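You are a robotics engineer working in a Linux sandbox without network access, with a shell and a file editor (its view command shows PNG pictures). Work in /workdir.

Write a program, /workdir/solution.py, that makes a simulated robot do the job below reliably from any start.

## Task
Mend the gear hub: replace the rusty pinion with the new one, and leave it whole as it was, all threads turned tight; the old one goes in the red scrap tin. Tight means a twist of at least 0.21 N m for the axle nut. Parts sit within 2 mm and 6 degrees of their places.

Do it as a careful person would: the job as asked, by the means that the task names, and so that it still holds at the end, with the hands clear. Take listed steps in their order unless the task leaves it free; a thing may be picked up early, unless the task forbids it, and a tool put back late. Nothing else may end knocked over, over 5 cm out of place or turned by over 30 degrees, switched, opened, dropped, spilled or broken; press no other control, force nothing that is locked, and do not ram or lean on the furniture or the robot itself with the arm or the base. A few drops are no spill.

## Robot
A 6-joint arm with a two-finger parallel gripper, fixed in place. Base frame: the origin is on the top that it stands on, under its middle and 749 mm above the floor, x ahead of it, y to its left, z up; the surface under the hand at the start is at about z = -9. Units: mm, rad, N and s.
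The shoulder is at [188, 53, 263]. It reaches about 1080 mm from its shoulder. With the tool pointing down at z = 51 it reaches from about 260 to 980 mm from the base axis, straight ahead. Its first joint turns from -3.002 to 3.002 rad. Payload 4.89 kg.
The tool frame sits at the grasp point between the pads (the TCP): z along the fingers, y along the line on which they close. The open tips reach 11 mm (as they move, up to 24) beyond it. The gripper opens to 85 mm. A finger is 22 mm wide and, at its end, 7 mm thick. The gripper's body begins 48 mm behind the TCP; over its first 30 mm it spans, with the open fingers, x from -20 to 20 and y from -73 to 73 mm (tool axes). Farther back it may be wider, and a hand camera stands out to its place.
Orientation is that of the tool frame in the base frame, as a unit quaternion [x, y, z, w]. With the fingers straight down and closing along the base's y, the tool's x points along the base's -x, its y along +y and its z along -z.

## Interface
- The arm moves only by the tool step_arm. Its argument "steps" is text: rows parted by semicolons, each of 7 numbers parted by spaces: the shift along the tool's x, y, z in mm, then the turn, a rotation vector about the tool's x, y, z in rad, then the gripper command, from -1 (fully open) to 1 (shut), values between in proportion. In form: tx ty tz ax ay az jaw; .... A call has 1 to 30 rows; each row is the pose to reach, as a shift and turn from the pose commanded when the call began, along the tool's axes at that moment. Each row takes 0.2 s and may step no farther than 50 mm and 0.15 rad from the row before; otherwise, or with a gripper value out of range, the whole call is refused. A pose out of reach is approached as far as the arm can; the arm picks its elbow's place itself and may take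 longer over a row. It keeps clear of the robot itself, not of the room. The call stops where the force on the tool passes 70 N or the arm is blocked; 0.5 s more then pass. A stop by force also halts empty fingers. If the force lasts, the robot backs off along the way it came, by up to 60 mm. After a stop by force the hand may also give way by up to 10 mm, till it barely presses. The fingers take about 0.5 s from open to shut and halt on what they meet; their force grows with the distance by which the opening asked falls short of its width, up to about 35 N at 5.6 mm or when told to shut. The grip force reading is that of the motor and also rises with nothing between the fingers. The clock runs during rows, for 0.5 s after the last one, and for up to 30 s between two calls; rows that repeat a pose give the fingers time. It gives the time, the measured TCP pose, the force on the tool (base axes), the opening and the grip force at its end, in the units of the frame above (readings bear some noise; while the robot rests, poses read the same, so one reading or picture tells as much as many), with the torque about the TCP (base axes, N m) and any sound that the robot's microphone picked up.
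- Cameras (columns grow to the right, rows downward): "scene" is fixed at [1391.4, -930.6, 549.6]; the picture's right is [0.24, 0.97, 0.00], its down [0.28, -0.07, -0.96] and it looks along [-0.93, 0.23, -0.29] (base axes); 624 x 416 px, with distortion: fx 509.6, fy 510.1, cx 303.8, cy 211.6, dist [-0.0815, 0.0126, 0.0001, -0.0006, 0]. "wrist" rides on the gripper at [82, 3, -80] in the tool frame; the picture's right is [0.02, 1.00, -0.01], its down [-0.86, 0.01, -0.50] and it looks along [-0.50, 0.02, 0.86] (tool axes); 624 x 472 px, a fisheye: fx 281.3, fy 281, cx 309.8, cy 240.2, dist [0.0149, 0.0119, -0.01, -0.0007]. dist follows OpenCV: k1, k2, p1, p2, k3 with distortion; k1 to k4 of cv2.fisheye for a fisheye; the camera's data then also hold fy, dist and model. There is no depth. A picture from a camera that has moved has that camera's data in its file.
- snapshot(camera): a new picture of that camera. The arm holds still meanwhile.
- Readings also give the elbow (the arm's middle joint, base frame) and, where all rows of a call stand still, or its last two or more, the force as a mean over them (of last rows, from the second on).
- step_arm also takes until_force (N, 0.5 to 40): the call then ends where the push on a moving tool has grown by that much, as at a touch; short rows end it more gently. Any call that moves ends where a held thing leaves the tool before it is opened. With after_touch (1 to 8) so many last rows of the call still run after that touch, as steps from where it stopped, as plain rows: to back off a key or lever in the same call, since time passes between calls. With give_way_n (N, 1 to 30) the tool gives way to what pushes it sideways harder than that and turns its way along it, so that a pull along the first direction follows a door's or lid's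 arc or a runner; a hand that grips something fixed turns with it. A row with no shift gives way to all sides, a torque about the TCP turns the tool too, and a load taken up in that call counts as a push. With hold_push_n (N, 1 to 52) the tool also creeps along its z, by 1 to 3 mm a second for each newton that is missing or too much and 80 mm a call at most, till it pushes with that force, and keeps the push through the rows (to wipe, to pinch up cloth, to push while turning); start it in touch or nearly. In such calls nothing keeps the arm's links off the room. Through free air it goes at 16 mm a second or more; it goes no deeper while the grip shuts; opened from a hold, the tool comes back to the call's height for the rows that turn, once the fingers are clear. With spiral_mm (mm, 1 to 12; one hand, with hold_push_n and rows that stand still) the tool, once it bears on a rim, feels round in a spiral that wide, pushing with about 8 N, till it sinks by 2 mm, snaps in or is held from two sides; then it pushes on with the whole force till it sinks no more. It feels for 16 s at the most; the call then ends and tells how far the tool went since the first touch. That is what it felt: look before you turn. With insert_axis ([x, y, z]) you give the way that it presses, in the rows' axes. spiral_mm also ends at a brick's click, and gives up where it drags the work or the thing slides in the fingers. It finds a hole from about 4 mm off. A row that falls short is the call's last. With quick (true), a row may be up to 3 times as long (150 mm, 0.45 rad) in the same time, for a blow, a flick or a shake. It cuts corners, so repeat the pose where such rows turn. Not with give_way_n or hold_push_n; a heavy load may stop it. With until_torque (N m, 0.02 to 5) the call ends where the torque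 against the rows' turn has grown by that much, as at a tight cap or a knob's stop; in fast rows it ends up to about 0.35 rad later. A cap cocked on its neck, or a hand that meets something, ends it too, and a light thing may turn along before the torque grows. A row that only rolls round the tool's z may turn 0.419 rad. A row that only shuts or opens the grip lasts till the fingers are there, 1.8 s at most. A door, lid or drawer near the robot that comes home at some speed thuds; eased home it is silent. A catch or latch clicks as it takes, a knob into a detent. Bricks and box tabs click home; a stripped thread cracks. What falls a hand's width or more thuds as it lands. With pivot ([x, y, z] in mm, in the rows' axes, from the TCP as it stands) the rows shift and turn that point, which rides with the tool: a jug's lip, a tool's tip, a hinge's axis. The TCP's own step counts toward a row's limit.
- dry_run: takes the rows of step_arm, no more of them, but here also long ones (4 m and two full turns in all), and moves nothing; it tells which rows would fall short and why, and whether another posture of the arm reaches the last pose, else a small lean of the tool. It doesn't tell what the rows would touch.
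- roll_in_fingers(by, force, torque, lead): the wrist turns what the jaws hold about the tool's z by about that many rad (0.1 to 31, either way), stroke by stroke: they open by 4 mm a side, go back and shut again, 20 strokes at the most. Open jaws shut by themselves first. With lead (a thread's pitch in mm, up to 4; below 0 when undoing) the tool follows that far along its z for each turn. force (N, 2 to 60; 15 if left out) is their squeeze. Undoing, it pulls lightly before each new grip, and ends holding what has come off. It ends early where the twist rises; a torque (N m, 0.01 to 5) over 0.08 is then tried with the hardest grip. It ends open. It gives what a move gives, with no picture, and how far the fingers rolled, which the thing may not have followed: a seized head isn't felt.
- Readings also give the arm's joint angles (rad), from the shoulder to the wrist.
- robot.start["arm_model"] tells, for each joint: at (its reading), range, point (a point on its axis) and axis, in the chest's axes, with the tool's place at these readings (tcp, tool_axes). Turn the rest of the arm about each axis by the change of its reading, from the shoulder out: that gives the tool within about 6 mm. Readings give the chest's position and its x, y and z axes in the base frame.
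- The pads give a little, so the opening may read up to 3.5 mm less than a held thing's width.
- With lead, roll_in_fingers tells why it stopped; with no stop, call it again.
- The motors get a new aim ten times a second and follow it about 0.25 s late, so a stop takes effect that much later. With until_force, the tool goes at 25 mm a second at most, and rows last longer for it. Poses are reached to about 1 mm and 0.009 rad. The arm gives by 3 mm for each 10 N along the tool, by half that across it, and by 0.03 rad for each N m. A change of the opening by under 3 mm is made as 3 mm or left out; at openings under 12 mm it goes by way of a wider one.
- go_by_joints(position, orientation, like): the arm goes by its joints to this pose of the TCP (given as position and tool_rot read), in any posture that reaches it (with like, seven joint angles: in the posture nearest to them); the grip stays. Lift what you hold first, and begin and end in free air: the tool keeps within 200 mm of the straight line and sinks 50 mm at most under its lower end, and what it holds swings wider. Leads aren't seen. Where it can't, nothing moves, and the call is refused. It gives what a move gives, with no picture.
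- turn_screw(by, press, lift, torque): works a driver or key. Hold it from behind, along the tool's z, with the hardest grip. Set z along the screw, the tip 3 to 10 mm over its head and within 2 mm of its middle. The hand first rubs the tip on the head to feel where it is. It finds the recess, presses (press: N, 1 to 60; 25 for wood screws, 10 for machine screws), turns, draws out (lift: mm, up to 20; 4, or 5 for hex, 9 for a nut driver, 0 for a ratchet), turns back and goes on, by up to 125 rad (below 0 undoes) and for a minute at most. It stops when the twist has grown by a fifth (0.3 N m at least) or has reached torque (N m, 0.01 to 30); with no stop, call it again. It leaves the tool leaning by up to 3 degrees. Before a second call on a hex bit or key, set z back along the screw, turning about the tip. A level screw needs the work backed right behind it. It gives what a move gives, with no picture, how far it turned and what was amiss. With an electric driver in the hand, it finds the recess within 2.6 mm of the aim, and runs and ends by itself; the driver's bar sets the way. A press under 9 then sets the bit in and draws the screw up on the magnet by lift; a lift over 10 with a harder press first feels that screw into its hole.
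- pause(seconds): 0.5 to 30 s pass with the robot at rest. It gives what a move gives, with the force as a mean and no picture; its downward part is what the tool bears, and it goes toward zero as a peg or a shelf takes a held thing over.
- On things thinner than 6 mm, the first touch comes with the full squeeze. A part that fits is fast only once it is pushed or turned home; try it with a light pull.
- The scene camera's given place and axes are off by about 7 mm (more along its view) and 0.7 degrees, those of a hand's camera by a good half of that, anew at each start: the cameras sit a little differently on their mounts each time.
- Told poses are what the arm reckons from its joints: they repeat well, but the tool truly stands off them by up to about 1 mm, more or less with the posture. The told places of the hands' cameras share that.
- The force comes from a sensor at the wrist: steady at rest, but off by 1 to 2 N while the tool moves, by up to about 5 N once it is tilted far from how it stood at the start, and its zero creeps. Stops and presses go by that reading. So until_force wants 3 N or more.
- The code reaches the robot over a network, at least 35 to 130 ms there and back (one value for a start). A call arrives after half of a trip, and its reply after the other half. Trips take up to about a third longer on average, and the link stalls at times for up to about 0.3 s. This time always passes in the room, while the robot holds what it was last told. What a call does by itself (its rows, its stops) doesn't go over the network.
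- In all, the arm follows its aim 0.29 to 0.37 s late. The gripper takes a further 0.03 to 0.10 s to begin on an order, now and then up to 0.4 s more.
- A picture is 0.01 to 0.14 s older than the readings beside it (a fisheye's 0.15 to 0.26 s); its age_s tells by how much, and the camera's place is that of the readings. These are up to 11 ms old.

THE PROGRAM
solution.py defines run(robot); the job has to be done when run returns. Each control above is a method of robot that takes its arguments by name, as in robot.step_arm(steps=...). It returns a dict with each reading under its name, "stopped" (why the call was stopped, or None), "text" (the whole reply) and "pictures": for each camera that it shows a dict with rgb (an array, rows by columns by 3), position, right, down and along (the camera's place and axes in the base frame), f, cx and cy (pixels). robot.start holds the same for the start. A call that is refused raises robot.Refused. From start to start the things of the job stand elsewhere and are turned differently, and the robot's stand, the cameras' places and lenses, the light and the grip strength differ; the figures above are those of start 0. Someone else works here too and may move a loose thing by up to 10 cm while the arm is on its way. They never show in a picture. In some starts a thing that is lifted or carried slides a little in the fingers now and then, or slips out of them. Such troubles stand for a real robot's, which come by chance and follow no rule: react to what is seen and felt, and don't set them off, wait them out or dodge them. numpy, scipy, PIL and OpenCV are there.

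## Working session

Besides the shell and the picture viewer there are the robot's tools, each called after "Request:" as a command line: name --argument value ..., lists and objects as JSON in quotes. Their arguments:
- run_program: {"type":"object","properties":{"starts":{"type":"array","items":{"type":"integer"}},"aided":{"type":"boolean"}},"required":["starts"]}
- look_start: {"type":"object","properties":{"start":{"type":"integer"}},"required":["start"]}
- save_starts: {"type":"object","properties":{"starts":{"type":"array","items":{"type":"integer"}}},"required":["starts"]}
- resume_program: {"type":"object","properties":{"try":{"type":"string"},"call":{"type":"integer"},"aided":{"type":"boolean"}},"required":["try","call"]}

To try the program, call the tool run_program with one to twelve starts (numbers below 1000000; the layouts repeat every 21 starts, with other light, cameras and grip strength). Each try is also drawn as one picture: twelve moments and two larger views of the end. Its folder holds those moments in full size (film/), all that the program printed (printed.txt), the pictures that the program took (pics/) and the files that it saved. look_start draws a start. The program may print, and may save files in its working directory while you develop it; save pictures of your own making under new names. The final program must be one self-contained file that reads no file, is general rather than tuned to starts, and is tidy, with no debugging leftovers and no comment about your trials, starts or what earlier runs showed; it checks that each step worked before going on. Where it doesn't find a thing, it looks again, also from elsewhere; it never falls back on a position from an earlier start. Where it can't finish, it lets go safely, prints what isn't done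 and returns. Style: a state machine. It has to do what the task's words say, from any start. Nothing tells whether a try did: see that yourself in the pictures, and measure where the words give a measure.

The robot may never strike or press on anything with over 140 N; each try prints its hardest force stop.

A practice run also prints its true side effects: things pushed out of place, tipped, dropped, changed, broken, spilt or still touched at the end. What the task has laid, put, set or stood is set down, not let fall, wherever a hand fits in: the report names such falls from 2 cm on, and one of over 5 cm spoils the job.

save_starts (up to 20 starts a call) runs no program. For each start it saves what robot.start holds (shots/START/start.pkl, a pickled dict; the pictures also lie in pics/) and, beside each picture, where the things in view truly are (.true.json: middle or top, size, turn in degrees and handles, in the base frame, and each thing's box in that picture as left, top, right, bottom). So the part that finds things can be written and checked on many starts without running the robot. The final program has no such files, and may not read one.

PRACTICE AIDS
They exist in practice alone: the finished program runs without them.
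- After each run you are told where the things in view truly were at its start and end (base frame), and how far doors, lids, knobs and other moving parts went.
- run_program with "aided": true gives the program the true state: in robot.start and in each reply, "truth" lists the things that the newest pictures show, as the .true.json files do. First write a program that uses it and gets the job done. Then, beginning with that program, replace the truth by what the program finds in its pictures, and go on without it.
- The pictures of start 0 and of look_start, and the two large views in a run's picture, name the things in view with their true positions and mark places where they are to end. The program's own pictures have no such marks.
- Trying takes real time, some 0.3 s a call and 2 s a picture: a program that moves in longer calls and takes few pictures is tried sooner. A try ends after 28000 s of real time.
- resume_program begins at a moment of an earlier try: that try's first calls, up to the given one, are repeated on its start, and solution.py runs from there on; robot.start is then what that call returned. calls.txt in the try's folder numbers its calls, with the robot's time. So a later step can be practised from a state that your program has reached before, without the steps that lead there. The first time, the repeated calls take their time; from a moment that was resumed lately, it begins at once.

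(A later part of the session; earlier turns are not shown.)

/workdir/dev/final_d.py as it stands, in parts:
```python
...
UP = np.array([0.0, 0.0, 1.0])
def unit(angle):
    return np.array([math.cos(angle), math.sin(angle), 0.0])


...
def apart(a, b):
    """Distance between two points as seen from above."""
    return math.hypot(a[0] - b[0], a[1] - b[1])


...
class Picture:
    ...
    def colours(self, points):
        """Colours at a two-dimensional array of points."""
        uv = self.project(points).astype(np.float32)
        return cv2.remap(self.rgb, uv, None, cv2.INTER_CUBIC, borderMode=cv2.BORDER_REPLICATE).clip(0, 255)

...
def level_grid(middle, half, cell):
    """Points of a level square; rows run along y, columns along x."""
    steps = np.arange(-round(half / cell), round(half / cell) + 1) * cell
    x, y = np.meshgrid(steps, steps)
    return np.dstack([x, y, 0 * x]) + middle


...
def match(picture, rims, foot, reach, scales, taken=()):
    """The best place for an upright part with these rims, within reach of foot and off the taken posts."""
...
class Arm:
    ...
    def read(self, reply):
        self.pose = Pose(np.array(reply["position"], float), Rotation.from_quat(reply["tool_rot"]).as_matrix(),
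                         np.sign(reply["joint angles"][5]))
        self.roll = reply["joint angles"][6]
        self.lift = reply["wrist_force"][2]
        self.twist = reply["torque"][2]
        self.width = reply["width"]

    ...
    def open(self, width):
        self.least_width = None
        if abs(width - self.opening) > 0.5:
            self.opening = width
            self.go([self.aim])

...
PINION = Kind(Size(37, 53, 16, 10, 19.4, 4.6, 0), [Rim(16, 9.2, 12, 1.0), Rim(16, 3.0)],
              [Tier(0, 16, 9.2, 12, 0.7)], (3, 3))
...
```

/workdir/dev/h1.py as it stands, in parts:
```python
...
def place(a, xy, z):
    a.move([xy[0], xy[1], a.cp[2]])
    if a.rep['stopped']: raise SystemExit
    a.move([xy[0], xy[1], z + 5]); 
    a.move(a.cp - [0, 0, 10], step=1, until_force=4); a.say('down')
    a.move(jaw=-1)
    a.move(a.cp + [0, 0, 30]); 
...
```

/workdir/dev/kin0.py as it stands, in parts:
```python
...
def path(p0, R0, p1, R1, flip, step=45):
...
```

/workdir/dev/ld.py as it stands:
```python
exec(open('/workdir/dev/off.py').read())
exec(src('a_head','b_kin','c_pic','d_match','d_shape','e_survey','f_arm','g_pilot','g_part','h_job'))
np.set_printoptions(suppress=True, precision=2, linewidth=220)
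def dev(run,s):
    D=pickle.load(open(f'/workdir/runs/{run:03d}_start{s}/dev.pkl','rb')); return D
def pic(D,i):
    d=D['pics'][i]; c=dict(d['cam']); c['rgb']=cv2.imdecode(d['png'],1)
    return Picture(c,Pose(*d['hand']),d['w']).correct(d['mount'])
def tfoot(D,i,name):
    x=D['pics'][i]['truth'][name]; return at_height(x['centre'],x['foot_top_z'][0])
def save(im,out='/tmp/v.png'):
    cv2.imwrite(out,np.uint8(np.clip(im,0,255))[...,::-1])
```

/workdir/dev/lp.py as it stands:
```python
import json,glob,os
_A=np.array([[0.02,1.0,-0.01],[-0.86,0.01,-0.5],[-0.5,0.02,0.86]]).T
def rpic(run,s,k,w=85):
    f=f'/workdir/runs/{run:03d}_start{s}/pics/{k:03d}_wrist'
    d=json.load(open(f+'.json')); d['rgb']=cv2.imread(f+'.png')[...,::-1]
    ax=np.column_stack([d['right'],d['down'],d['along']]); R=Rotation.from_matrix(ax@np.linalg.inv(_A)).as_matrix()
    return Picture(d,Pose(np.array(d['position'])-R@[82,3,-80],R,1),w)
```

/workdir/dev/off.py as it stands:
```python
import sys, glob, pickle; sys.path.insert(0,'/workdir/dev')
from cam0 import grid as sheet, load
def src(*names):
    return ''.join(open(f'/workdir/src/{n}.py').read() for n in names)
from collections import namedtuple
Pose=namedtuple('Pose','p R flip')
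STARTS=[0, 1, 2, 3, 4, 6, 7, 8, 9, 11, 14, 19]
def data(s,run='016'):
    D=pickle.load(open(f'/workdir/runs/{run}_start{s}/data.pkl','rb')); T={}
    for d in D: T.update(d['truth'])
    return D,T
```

Request:
run_program --starts '[2052,2053,2054,2055,2056,2057,2058,2059,2060,2061,2062,2063]'

```text
start 2052: the program ran to its end; ended at 814 s after 471 calls; force stops 0; side effects: none; picture: runs/043_start2052/film.png
truly, at the start (base frame, mm): hub holder middle [261.0, -362.0, 61.0], turned 174.0 degrees; new pinion middle [89.0, -260.0, 11.0], turned 75.0 degrees; hub shell middle [261.0, -362.0, 57.0], turned 174.0 degrees; sprocket middle [261.0, -362.0, 98.0], turned 174.0 degrees; axle nut middle [261.0, -362.0, 110.0], turned -59.0 degrees; hub scrap top [500.0, -285.0, 3.0], turned 170.0 degrees; red scrap tin middle [500.0, -285.0, 13.0], turned 170.0 degrees; leaflet middle [589.0, -495.0, 123.0], turned 172.0 degrees
truly, at the end (base frame, mm): hub holder middle [261.0, -362.0, 61.0], turned 174.0 degrees; hub shell middle [261.0, -363.0, 57.0], turned 173.0 degrees; sprocket middle [262.0, -362.0, 98.0], turned 174.0 degrees; axle nut middle [261.0, -362.0, 109.0], turned 18.0 degrees; rusty pinion middle [502.0, -285.0, 11.0], turned -150.0 degrees; hub scrap top [500.0, -285.0, 3.0], turned 170.0 degrees; green spares dish middle [101.0, -255.0, 5.0], turned -168.0 degrees; red scrap tin middle [500.0, -285.0, 13.0], turned 170.0 degrees; leaflet middle [589.0, -495.0, 123.0], turned 172.0 degrees; orange half middle [277.0, -751.0, 180.0], turned -115.0 degrees; orange dish middle [284.0, -789.0, 167.0], turned -80.0 degrees
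truly, parts that move: reamer turns from 0 (shut) to 360 (open) degrees: -0 at the start, -0 to -0 on the way, -0 at the end; timer start button slides from 0 (shut) to 3 (open) mm: -0 at the start, -0 to -0 on the way, -0 at the end
The hub is mended: new pinion in, nut tight, the rusty pinion in the tin.

start 2053: the program ran to its end; ended at 852 s after 469 calls; force stops 0; side effects: none; picture: runs/043_start2053/film.png
truly, at the start (base frame, mm): hub holder middle [255.0, -504.0, 57.0], turned 138.0 degrees; new pinion middle [38.0, -416.0, 8.0], turned 40.0 degrees; hub shell middle [255.0, -504.0, 53.0], turned 138.0 degrees; sprocket middle [255.0, -504.0, 92.0], turned 138.0 degrees; axle nut middle [255.0, -504.0, 104.0], turned 138.0 degrees; hub scrap top [325.0, -654.0, 0.0], turned 124.0 degrees; green spares dish middle [65.0, -419.0, 2.0], turned 107.0 degrees
truly, at the end (base frame, mm): hub holder middle [255.0, -504.0, 57.0], turned 138.0 degrees; hub shell middle [256.0, -503.0, 53.0], turned 137.0 degrees; sprocket middle [256.0, -504.0, 92.0], turned 138.0 degrees; axle nut middle [255.0, -504.0, 104.0], turned 141.0 degrees; rusty pinion middle [325.0, -655.0, 8.0], turned 150.0 degrees; hub scrap top [325.0, -654.0, 0.0], turned 124.0 degrees; red scrap tin middle [325.0, -654.0, 11.0], turned 124.0 degrees; green spares dish middle [65.0, -419.0, 2.0], turned 107.0 degrees; leaflet middle [204.0, -861.0, 119.0], turned 125.0 degrees
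lift: the part left the fingers
The hub is mended: new pinion in, nut tight, the rusty pinion in the tin.

start 2054: the program ran to its end; ended at 768 s after 426 calls; force stops 0; side effects: none; picture: runs/043_start2054/film.png
truly, at the start (base frame, mm): hub holder middle [220.0, 402.0, 53.0], turned -118.0 degrees; new pinion middle [254.0, 170.0, 4.0], turned 54.0 degrees; hub shell middle [220.0, 402.0, 49.0], turned -118.0 degrees; sprocket middle [220.0, 402.0, 89.0], turned -118.0 degrees; axle nut middle [220.0, 402.0, 101.0], turned -118.0 degrees; hub scrap top [318.0, 599.0, -4.0], turned -110.0 degrees; red scrap tin middle [318.0, 599.0, 6.0], turned -110.0 degrees; leaflet middle [565.0, 667.0, 122.0], turned -98.0 degrees; green spares dish middle [250.0, 195.0, -2.0], turned -94.0 degrees
truly, at the end (base frame, mm): hub holder middle [220.0, 402.0, 53.0], turned -118.0 degrees; hub shell middle [220.0, 402.0, 49.0], turned -119.0 degrees; sprocket middle [220.0, 403.0, 89.0], turned -118.0 degrees; axle nut middle [220.0, 402.0, 101.0], turned -112.0 degrees; rusty pinion middle [319.0, 598.0, 4.0], turned -120.0 degrees; hub scrap top [318.0, 599.0, -4.0], turned -110.0 degrees; green spares dish middle [250.0, 195.0, -2.0], turned -94.0 degrees; red scrap tin middle [318.0, 599.0, 6.0], turned -110.0 degrees
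The hub is mended: new pinion in, nut tight, the rusty pinion in the tin.

start 2055: the program ran to its end; ended at 800 s after 464 calls; force stops 0; side effects: none; picture: runs/043_start2055/film.png
truly, at the start (base frame, mm): hub holder middle [144.0, 466.0, 57.0], turned -93.0 degrees; new pinion middle [202.0, 225.0, 4.0], turned -163.0 degrees; hub shell middle [144.0, 466.0, 53.0], turned -93.0 degrees; sprocket middle [144.0, 466.0, 96.0], turned -93.0 degrees; axle nut middle [144.0, 466.0, 109.0], turned -93.0 degrees
truly, at the end (base frame, mm): hub holder middle [144.0, 466.0, 57.0], turned -93.0 degrees; hub shell middle [143.0, 465.0, 53.0], turned -94.0 degrees; sprocket middle [143.0, 466.0, 96.0], turned -93.0 degrees; axle nut middle [144.0, 466.0, 109.0], turned -34.0 degrees; rusty pinion middle [156.0, 690.0, 3.0], turned -30.0 degrees; hub scrap top [157.0, 689.0, -5.0], turned -86.0 degrees; red scrap tin middle [157.0, 689.0, 5.0], turned -86.0 degrees; green spares dish middle [200.0, 238.0, -3.0], turned -92.0 degrees; leaflet middle [404.0, 779.0, 119.0], turned -101.0 degrees
truly, parts that move: reamer turns from 0 (shut) to 360 (open) degrees: -0 at the start, -0 to -0 on the way, -0 at the end
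The hub is mended: new pinion in, nut tight, the rusty pinion in the tin.

start 2056: the program ran to its end; ended at 845 s after 462 calls; force stops 0; side effects: none; picture: runs/043_start2056/film.png
truly, at the start (base frame, mm): hub holder middle [341.0, -58.0, 61.0], turned -153.0 degrees; new pinion middle [150.0, -230.0, 7.0], turned 174.0 degrees; hub shell middle [341.0, -58.0, 56.0], turned -153.0 degrees; sprocket middle [341.0, -58.0, 100.0], turned -153.0 degrees; axle nut middle [341.0, -58.0, 112.0], turned -153.0 degrees; hub scrap top [527.0, -103.0, -1.0], turned -171.0 degrees; orange half middle [504.0, -623.0, 175.0], turned -112.0 degrees; orange dish middle [512.0, -660.0, 162.0], turned -77.0 degrees; orange half middle [521.0, -698.0, 175.0], turned -42.0 degrees; leaflet middle [692.0, -309.0, 119.0], turned 173.0 degrees; reamer middle [214.0, -759.0, 318.0], turned to -0.0 degrees (shut 0.0, open 360.0); citrus press middle [220.0, -758.0, 275.0], turned 103.0 degrees
truly, at the end (base frame, mm): hub holder middle [341.0, -58.0, 61.0], turned -153.0 degrees; hub shell middle [342.0, -58.0, 56.0], turned -153.0 degrees; sprocket middle [342.0, -58.0, 100.0], turned -153.0 degrees; axle nut middle [341.0, -58.0, 112.0], turned 49.0 degrees; rusty pinion middle [528.0, -103.0, 7.0], turned 180.0 degrees; hub scrap top [527.0, -103.0, -1.0], turned -171.0 degrees; red scrap tin middle [527.0, -103.0, 9.0], turned -171.0 degrees; green spares dish middle [170.0, -219.0, 0.0], turned 172.0 degrees
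truly, parts that move: reamer turns from 0 (shut) to 360 (open) degrees: -0 at the start, -0 to -0 on the way, -0 at the end
The hub is mended: new pinion in, nut tight, the rusty pinion in the tin.

start 2057: the program ran to its end; ended at 748 s after 430 calls; force stops 0; side effects: none; picture: runs/043_start2057/film.png
truly, at the start (base frame, mm): hub holder middle [312.0, 480.0, 58.0], turned -91.0 degrees; new pinion middle [278.0, 237.0, 8.0], turned 153.0 degrees; hub shell middle [312.0, 480.0, 54.0], turned -91.0 degrees; sprocket middle [312.0, 480.0, 94.0], turned -91.0 degrees; axle nut middle [312.0, 480.0, 106.0], turned 81.0 degrees; hub scrap top [319.0, 638.0, 0.0], turned -93.0 degrees; reamer middle [810.0, 124.0, 326.0], turned to -0.0 degrees (shut 0.0, open 360.0); citrus press middle [811.0, 130.0, 281.0], turned 170.0 degrees; green spares dish middle [268.0, 253.0, 2.0], turned -99.0 degrees; orange t-shirt middle [291.0, -63.0, 33.0], its own corners (two of the hem, then the upper outer ends) [[228.0, -40.0, -2.0], [294.0, -43.0, -2.0], [298.0, -133.0, 17.0], [247.0, 3.0, -3.0]], the middle of its top edge [378.0, -117.0, -2.0], 15% lying open; press arm middle [804.0, 86.0, 543.0], turned to 74.9 degrees (shut 0.0, open 75.0); orange half middle [795.0, 445.0, 177.0], turned -45.0 degrees
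truly, at the end (base frame, mm): hub holder middle [312.0, 480.0, 58.0], turned -91.0 degrees; hub shell middle [311.0, 480.0, 54.0], turned -90.0 degrees; sprocket middle [311.0, 480.0, 94.0], turned -91.0 degrees; axle nut middle [312.0, 480.0, 106.0], turned 19.0 degrees; rusty pinion middle [318.0, 637.0, 9.0], turned -90.0 degrees; hub scrap top [319.0, 638.0, 0.0], turned -93.0 degrees; red scrap tin middle [319.0, 638.0, 11.0], turned -93.0 degrees; green spares dish middle [268.0, 253.0, 2.0], turned -99.0 degrees; leaflet middle [568.0, 763.0, 124.0], turned -103.0 degrees
truly, parts that move: reamer turns from 0 (shut) to 360 (open) degrees: -0 at the start, -0 to -0 on the way, -0 at the end; press arm turns from 0 (shut) to 75 (open) degrees: 74.9 at the start, 74.9 to 74.9 on the way, 74.9 at the end
The hub is mended: new pinion in, nut tight, the rusty pinion in the tin.

start 2058: the program ran to its end; ended at 795 s after 478 calls; force stops 0; side effects: none; picture: runs/043_start2058/film.png
truly, at the start (base frame, mm): hub holder middle [128.0, -559.0, 53.0], turned 106.0 degrees; new pinion middle [40.0, -396.0, 3.0], turned -83.0 degrees; hub shell middle [128.0, -559.0, 49.0], turned 106.0 degrees; sprocket carrier middle [128.0, -559.0, 82.0], turned 106.0 degrees; sprocket middle [128.0, -559.0, 90.0], turned 106.0 degrees; axle nut middle [128.0, -559.0, 103.0], turned -88.0 degrees; hub scrap top [292.0, -665.0, -5.0], turned 111.0 degrees; red scrap tin middle [292.0, -665.0, 6.0], turned 111.0 degrees
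truly, at the end (base frame, mm): hub holder middle [128.0, -559.0, 53.0], turned 106.0 degrees; hub shell middle [128.0, -559.0, 49.0], turned 106.0 degrees; sprocket carrier middle [127.0, -558.0, 82.0], turned 106.0 degrees; sprocket middle [127.0, -558.0, 90.0], turned 105.0 degrees; axle nut middle [128.0, -559.0, 102.0], turned 16.0 degrees; rusty pinion middle [291.0, -667.0, 3.0], turned 119.0 degrees; hub scrap top [292.0, -665.0, -5.0], turned 111.0 degrees; green spares dish middle [46.0, -389.0, -4.0], turned 113.0 degrees; red scrap tin middle [292.0, -665.0, 6.0], turned 111.0 degrees; leaflet middle [229.0, -906.0, 116.0], turned 135.0 degrees
park: the part left the fingers
lift: the part left the fingers
lift: the part left the fingers
The hub is mended: new pinion in, nut tight, the rusty pinion in the tin.

start 2059: the program ran to its end; ended at 884 s after 498 calls; force stops 0; side effects: none; picture: runs/043_start2059/film.png
truly, at the start (base frame, mm): hub holder middle [322.0, -155.0, 57.0], turned -138.0 degrees; new pinion middle [84.0, -243.0, 9.0], turned -60.0 degrees; hub shell middle [322.0, -155.0, 53.0], turned -138.0 degrees; sprocket middle [322.0, -155.0, 93.0], turned -138.0 degrees; axle nut middle [322.0, -155.0, 105.0], turned 20.0 degrees; hub scrap top [541.0, -159.0, 1.0], turned -174.0 degrees; leaflet middle [699.0, -415.0, 126.0], turned -161.0 degrees; red scrap tin middle [541.0, -159.0, 11.0], turned -174.0 degrees
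truly, at the end (base frame, mm): hub holder middle [322.0, -155.0, 57.0], turned -138.0 degrees; hub shell middle [323.0, -155.0, 53.0], turned -138.0 degrees; sprocket middle [323.0, -155.0, 93.0], turned -117.0 degrees; axle nut middle [322.0, -155.0, 104.0], turned 175.0 degrees; rusty pinion middle [541.0, -158.0, 9.0], turned -79.0 degrees; hub scrap top [541.0, -159.0, 1.0], turned -174.0 degrees; red scrap tin middle [541.0, -159.0, 11.0], turned -174.0 degrees; green spares dish middle [97.0, -242.0, 3.0], turned 166.0 degrees
park: the part left the fingers
fit: the part left the fingers
The hub is mended: new pinion in, nut tight, the rusty pinion in the tin.

start 2060: the program ran to its end; ended at 745 s after 415 calls; force stops 0; side effects: none; picture: runs/043_start2060/film.png
truly, at the start (base frame, mm): hub holder middle [430.0, -61.0, 59.0], turned -108.0 degrees; new pinion middle [246.0, -110.0, 6.0], turned -29.0 degrees; hub shell middle [430.0, -61.0, 54.0], turned -108.0 degrees; sprocket carrier middle [430.0, -61.0, 88.0], turned -108.0 degrees; sprocket middle [430.0, -61.0, 96.0], turned -108.0 degrees; axle nut middle [430.0, -61.0, 110.0], turned -12.0 degrees; hub scrap top [592.0, 89.0, -2.0], turned -152.0 degrees; red scrap tin middle [592.0, 89.0, 9.0], turned -152.0 degrees
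truly, at the end (base frame, mm): hub holder middle [430.0, -61.0, 59.0], turned -108.0 degrees; hub shell middle [430.0, -61.0, 54.0], turned -106.0 degrees; sprocket carrier middle [430.0, -61.0, 88.0], turned -107.0 degrees; sprocket middle [430.0, -61.0, 96.0], turned -108.0 degrees; axle nut middle [430.0, -61.0, 109.0], turned 159.0 degrees; rusty pinion middle [592.0, 89.0, 6.0], turned -90.0 degrees; hub scrap top [592.0, 89.0, -2.0], turned -152.0 degrees; green spares dish middle [238.0, -105.0, 0.0], turned -162.0 degrees; red scrap tin middle [592.0, 89.0, 9.0], turned -152.0 degrees; leaflet middle [795.0, -34.0, 121.0], turned -157.0 degrees; orange half middle [718.0, -397.0, 176.0], turned -95.0 degrees
truly, parts that move: reamer turns from 0 (shut) to 360 (open) degrees: -0 at the start, -0 to -0 on the way, -0 at the end
The hub is mended: new pinion in, nut tight, the rusty pinion in the tin.

start 2061: the program ran to its end; ended at 836 s after 459 calls; force stops 0; side effects: none; picture: runs/043_start2061/film.png
truly, at the start (base frame, mm): hub holder middle [371.0, -13.0, 61.0], turned -104.0 degrees; new pinion middle [184.0, -93.0, 9.0], turned 41.0 degrees; hub shell middle [371.0, -13.0, 56.0], turned -104.0 degrees; sprocket carrier middle [371.0, -13.0, 90.0], turned -104.0 degrees; sprocket middle [371.0, -13.0, 99.0], turned -104.0 degrees; axle nut middle [371.0, -13.0, 112.0], turned -14.0 degrees; hub scrap top [275.0, 211.0, 0.0], turned -92.0 degrees; orange half middle [703.0, -267.0, 179.0], turned -77.0 degrees; orange dish middle [731.0, -292.0, 164.0], turned -42.0 degrees; green spares dish middle [176.0, -107.0, 2.0], turned -122.0 degrees; orange half middle [759.0, -317.0, 179.0], turned -7.0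 degrees; reamer middle [504.0, -536.0, 322.0], turned to 0.0 degrees (shut 0.0, open 360.0); citrus press middle [508.0, -532.0, 278.0], turned 132.0 degrees; leaflet middle [702.0, 97.0, 126.0], turned -150.0 degrees
truly, at the end (base frame, mm): hub holder middle [371.0, -13.0, 61.0], turned -104.0 degrees; hub shell middle [371.0, -13.0, 56.0], turned -104.0 degrees; sprocket carrier middle [372.0, -13.0, 90.0], turned -105.0 degrees; sprocket middle [372.0, -13.0, 99.0], turned -104.0 degrees; axle nut middle [371.0, -13.0, 111.0], turned 35.0 degrees; rusty pinion middle [278.0, 211.0, 9.0], turned -60.0 degrees; hub scrap top [275.0, 211.0, 0.0], turned -92.0 degrees; green spares dish middle [176.0, -107.0, 2.0], turned -122.0 degrees; red scrap tin middle [275.0, 211.0, 11.0], turned -92.0 degrees; leaflet middle [702.0, 97.0, 126.0], turned -150.0 degrees; orange half middle [703.0, -267.0, 179.0], turned -77.0 degrees
truly, parts that move: reamer turns from 0 (shut) to 360 (open) degrees: 0 at the start, 0 to 0 on the way, 0 at the end
grasp: the fingers closed to 0 mm, not to 47 mm
The hub is mended: new pinion in, nut tight, the rusty pinion in the tin.

start 2062: the program ran to its end; ended at 692 s after 419 calls; force stops 0; side effects: none; picture: runs/043_start2062/film.png
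truly, at the start (base frame, mm): hub holder middle [151.0, 398.0, 55.0], turned -78.0 degrees; new pinion middle [216.0, 226.0, 6.0], turned -161.0 degrees; hub shell middle [151.0, 398.0, 51.0], turned -78.0 degrees; sprocket middle [151.0, 398.0, 91.0], turned -78.0 degrees; axle nut middle [151.0, 398.0, 104.0], turned 140.0 degrees; hub scrap top [153.0, 649.0, -2.0], turned -108.0 degrees; orange half middle [662.0, 550.0, 175.0], turned -31.0 degrees; reamer middle [756.0, 241.0, 329.0], turned to 0.0 degrees (shut 0.0, open 360.0); orange dish middle [701.0, 553.0, 162.0], turned 5.0 degrees; citrus press middle [755.0, 247.0, 283.0], turned -175.0 degrees; orange half middle [739.0, 556.0, 175.0], turned 40.0 degrees; green spares dish middle [210.0, 229.0, 0.0], turned -104.0 degrees; press arm middle [759.0, 201.0, 551.0], turned to 74.8 degrees (shut 0.0, open 75.0)
truly, at the end (base frame, mm): hub holder middle [151.0, 398.0, 55.0], turned -78.0 degrees; hub shell middle [151.0, 398.0, 51.0], turned -77.0 degrees; sprocket middle [151.0, 398.0, 91.0], turned -77.0 degrees; axle nut middle [151.0, 398.0, 103.0], turned -54.0 degrees; rusty pinion middle [153.0, 649.0, 6.0], turned -60.0 degrees; hub scrap top [153.0, 649.0, -2.0], turned -108.0 degrees; green spares dish middle [210.0, 229.0, 0.0], turned -104.0 degrees; red scrap tin middle [153.0, 649.0, 8.0], turned -108.0 degrees
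truly, parts that move: reamer turns from 0 (shut) to 360 (open) degrees: 0 at the start, 0 to 0 on the way, 0 at the end; press arm turns from 0 (shut) to 75 (open) degrees: 74.8 at the start, 74.8 to 74.8 on the way, 74.8 at the end
The hub is mended: new pinion in, nut tight, the rusty pinion in the tin.

start 2063: the program ran to its end; ended at 810 s after 475 calls; force stops 0; side effects: none; picture: runs/043_start2063/film.png
truly, at the start (base frame, mm): hub holder middle [468.0, -188.0, 52.0], turned -159.0 degrees; new pinion middle [288.0, -174.0, 4.0], turned 9.0 degrees; hub shell middle [468.0, -188.0, 48.0], turned -159.0 degrees; sprocket carrier middle [468.0, -188.0, 80.0], turned -159.0 degrees; sprocket middle [468.0, -188.0, 87.0], turned -159.0 degrees; axle nut middle [468.0, -188.0, 99.0], turned 123.0 degrees; hub scrap top [631.0, -122.0, -4.0], turned -157.0 degrees; red scrap tin middle [631.0, -122.0, 7.0], turned -157.0 degrees
truly, at the end (base frame, mm): hub holder middle [468.0, -188.0, 52.0], turned -159.0 degrees; hub shell middle [468.0, -189.0, 48.0], turned -163.0 degrees; sprocket carrier middle [468.0, -189.0, 80.0], turned -163.0 degrees; sprocket middle [469.0, -189.0, 87.0], turned -159.0 degrees; axle nut middle [468.0, -188.0, 99.0], turned 174.0 degrees; rusty pinion middle [631.0, -121.0, 4.0], turned -150.0 degrees; hub scrap top [631.0, -122.0, -4.0], turned -157.0 degrees; red scrap tin middle [631.0, -122.0, 7.0], turned -157.0 degrees; green spares dish middle [280.0, -179.0, -2.0], turned -166.0 degrees; leaflet middle [701.0, -365.0, 118.0], turned -169.0 degrees
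truly, parts that move: reamer turns from 0 (shut) to 360 (open) degrees: -0 at the start, -0 to -0 on the way, -0 at the end
lift: the part left the fingers
lift: the part left the fingers
lift: the part left the fingers
The hub is mended: new pinion in, nut tight, the rusty pinion in the tin.
```

```bash
cd /workdir/dev; grep -v leaflet /tmp/mc.txt | grep -c ": ok"; grep FAIL /tmp/mc.txt | cut -c1-260; cat > chk.py <<'E'
exec(open('ld.py').read()); exec(open('lp.py').read())
H={2052:(261,-362,61),2053:(255,-504,57),2054:(220,402,53),2055:(144,466,57),2056:(341,-58,61),2057:(312,480,58),2058:(128,-559,53),2059:(322,-155,57),2060:(430,-61,59),2061:(371,-13,61),2062:(151,398,55),2063:(468,-188,52)}
tiles=[]
for s,h in H.items():
    h=np.array(h,float); ks=sorted(int(os.path.basename(f)[:3]) for f in glob.glob(f'/workdir/runs/043_start{s}/pics/*_wrist.png'))[16:]
    found=[]
    for k in ks:
        p=rpic(43,s,k,28)
        if apart(p.place,h)<90 and 200<p.place[2]<330:
            im=p.colours(level_grid(h-8*UP,42,.42)); c=p.colours(np.array([[h-8*UP+26*unit(a) for a in np.arange(0,6.28,.1)]]))[0]
            sc=match(p,PINION.rims,h-24*UP,26,[1.,1.06],[(h,14,0)]).score
            if sc>.42 and np.median(c[:,0]/(c[:,2]+1))<1.6: found.append((k,im))
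    pair=[found[0],found[-1]]
    for k,im in pair:
        im=np.ascontiguousarray(im*200/np.percentile(im,97)).clip(0,255).astype(np.uint8); cv2.putText(im,f'{s}:{k}',(2,14),0,.5,(255,255,0),1); tiles.append(im)
save(np.vstack([np.hstack(tiles[i:i+6]) for i in range(0,24,6)]))
E
python chk.py
```

```text
72
```

View /tmp/v.png

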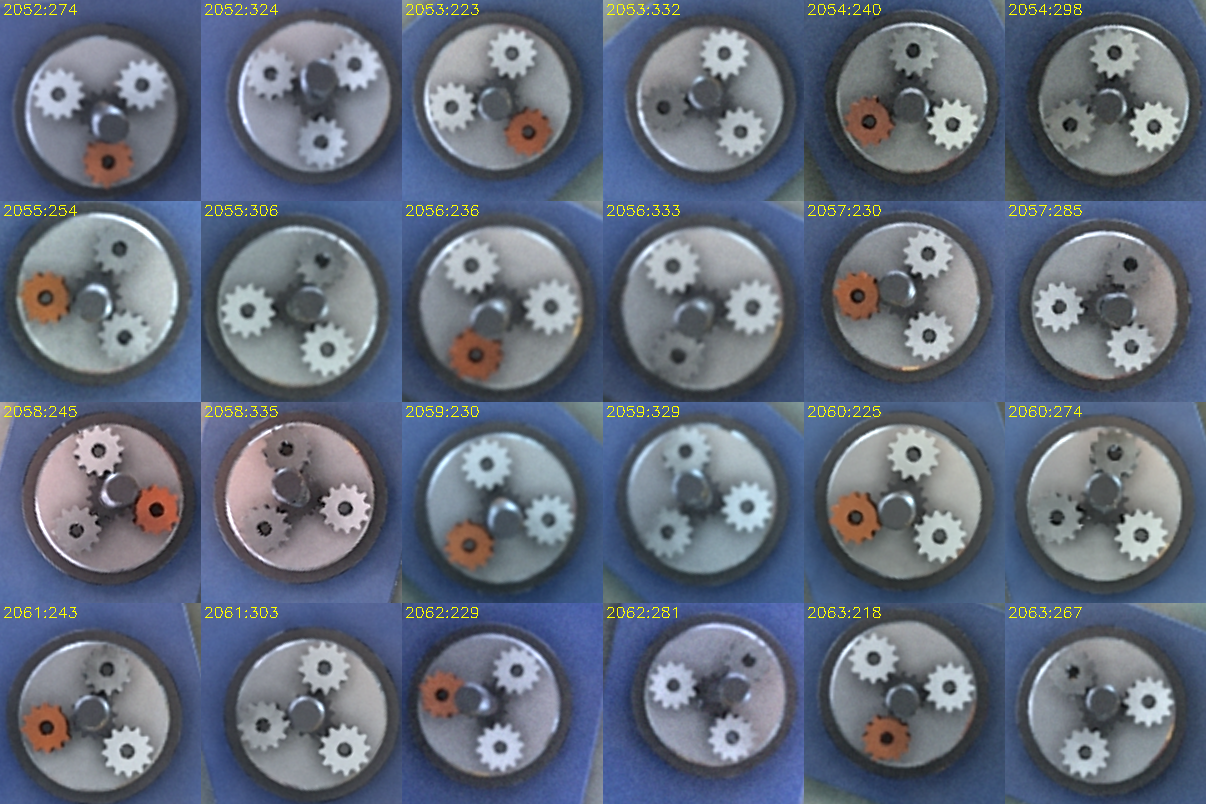

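View /workdir/runs/043_start2059/film.png

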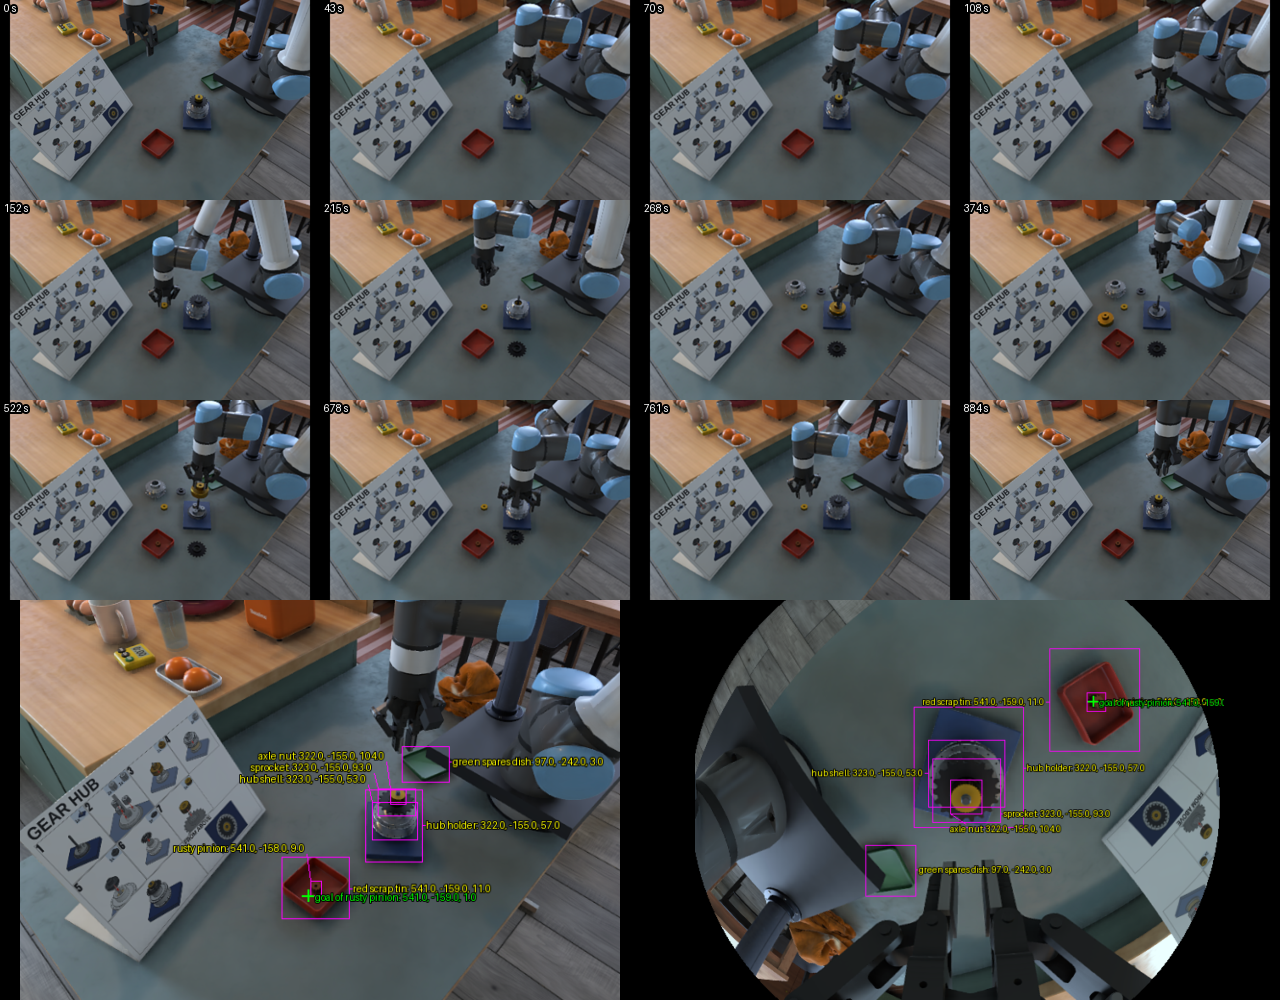

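```bash
cd /workdir; md5sum solution.py dev/final_d.py runs/043_start2063/solution.py; grep -n "open(\"\|open('\|pickle\|truth" solution.py; cat runs/043_*/printed.txt | sort | uniq -c
```

```text
1d20ae9de3fb6da08e3ed8d8dec8e6bf  solution.py
1d20ae9de3fb6da08e3ed8d8dec8e6bf  dev/final_d.py
1d20ae9de3fb6da08e3ed8d8dec8e6bf  runs/043_start2063/solution.py
     12 The hub is mended: new pinion in, nut tight, the rusty pinion in the tin.
      1 fit: the part left the fingers
      1 grasp: the fingers closed to 0 mm, not to 47 mm
      6 lift: the part left the fingers
      2 park: the part left the fingers
```

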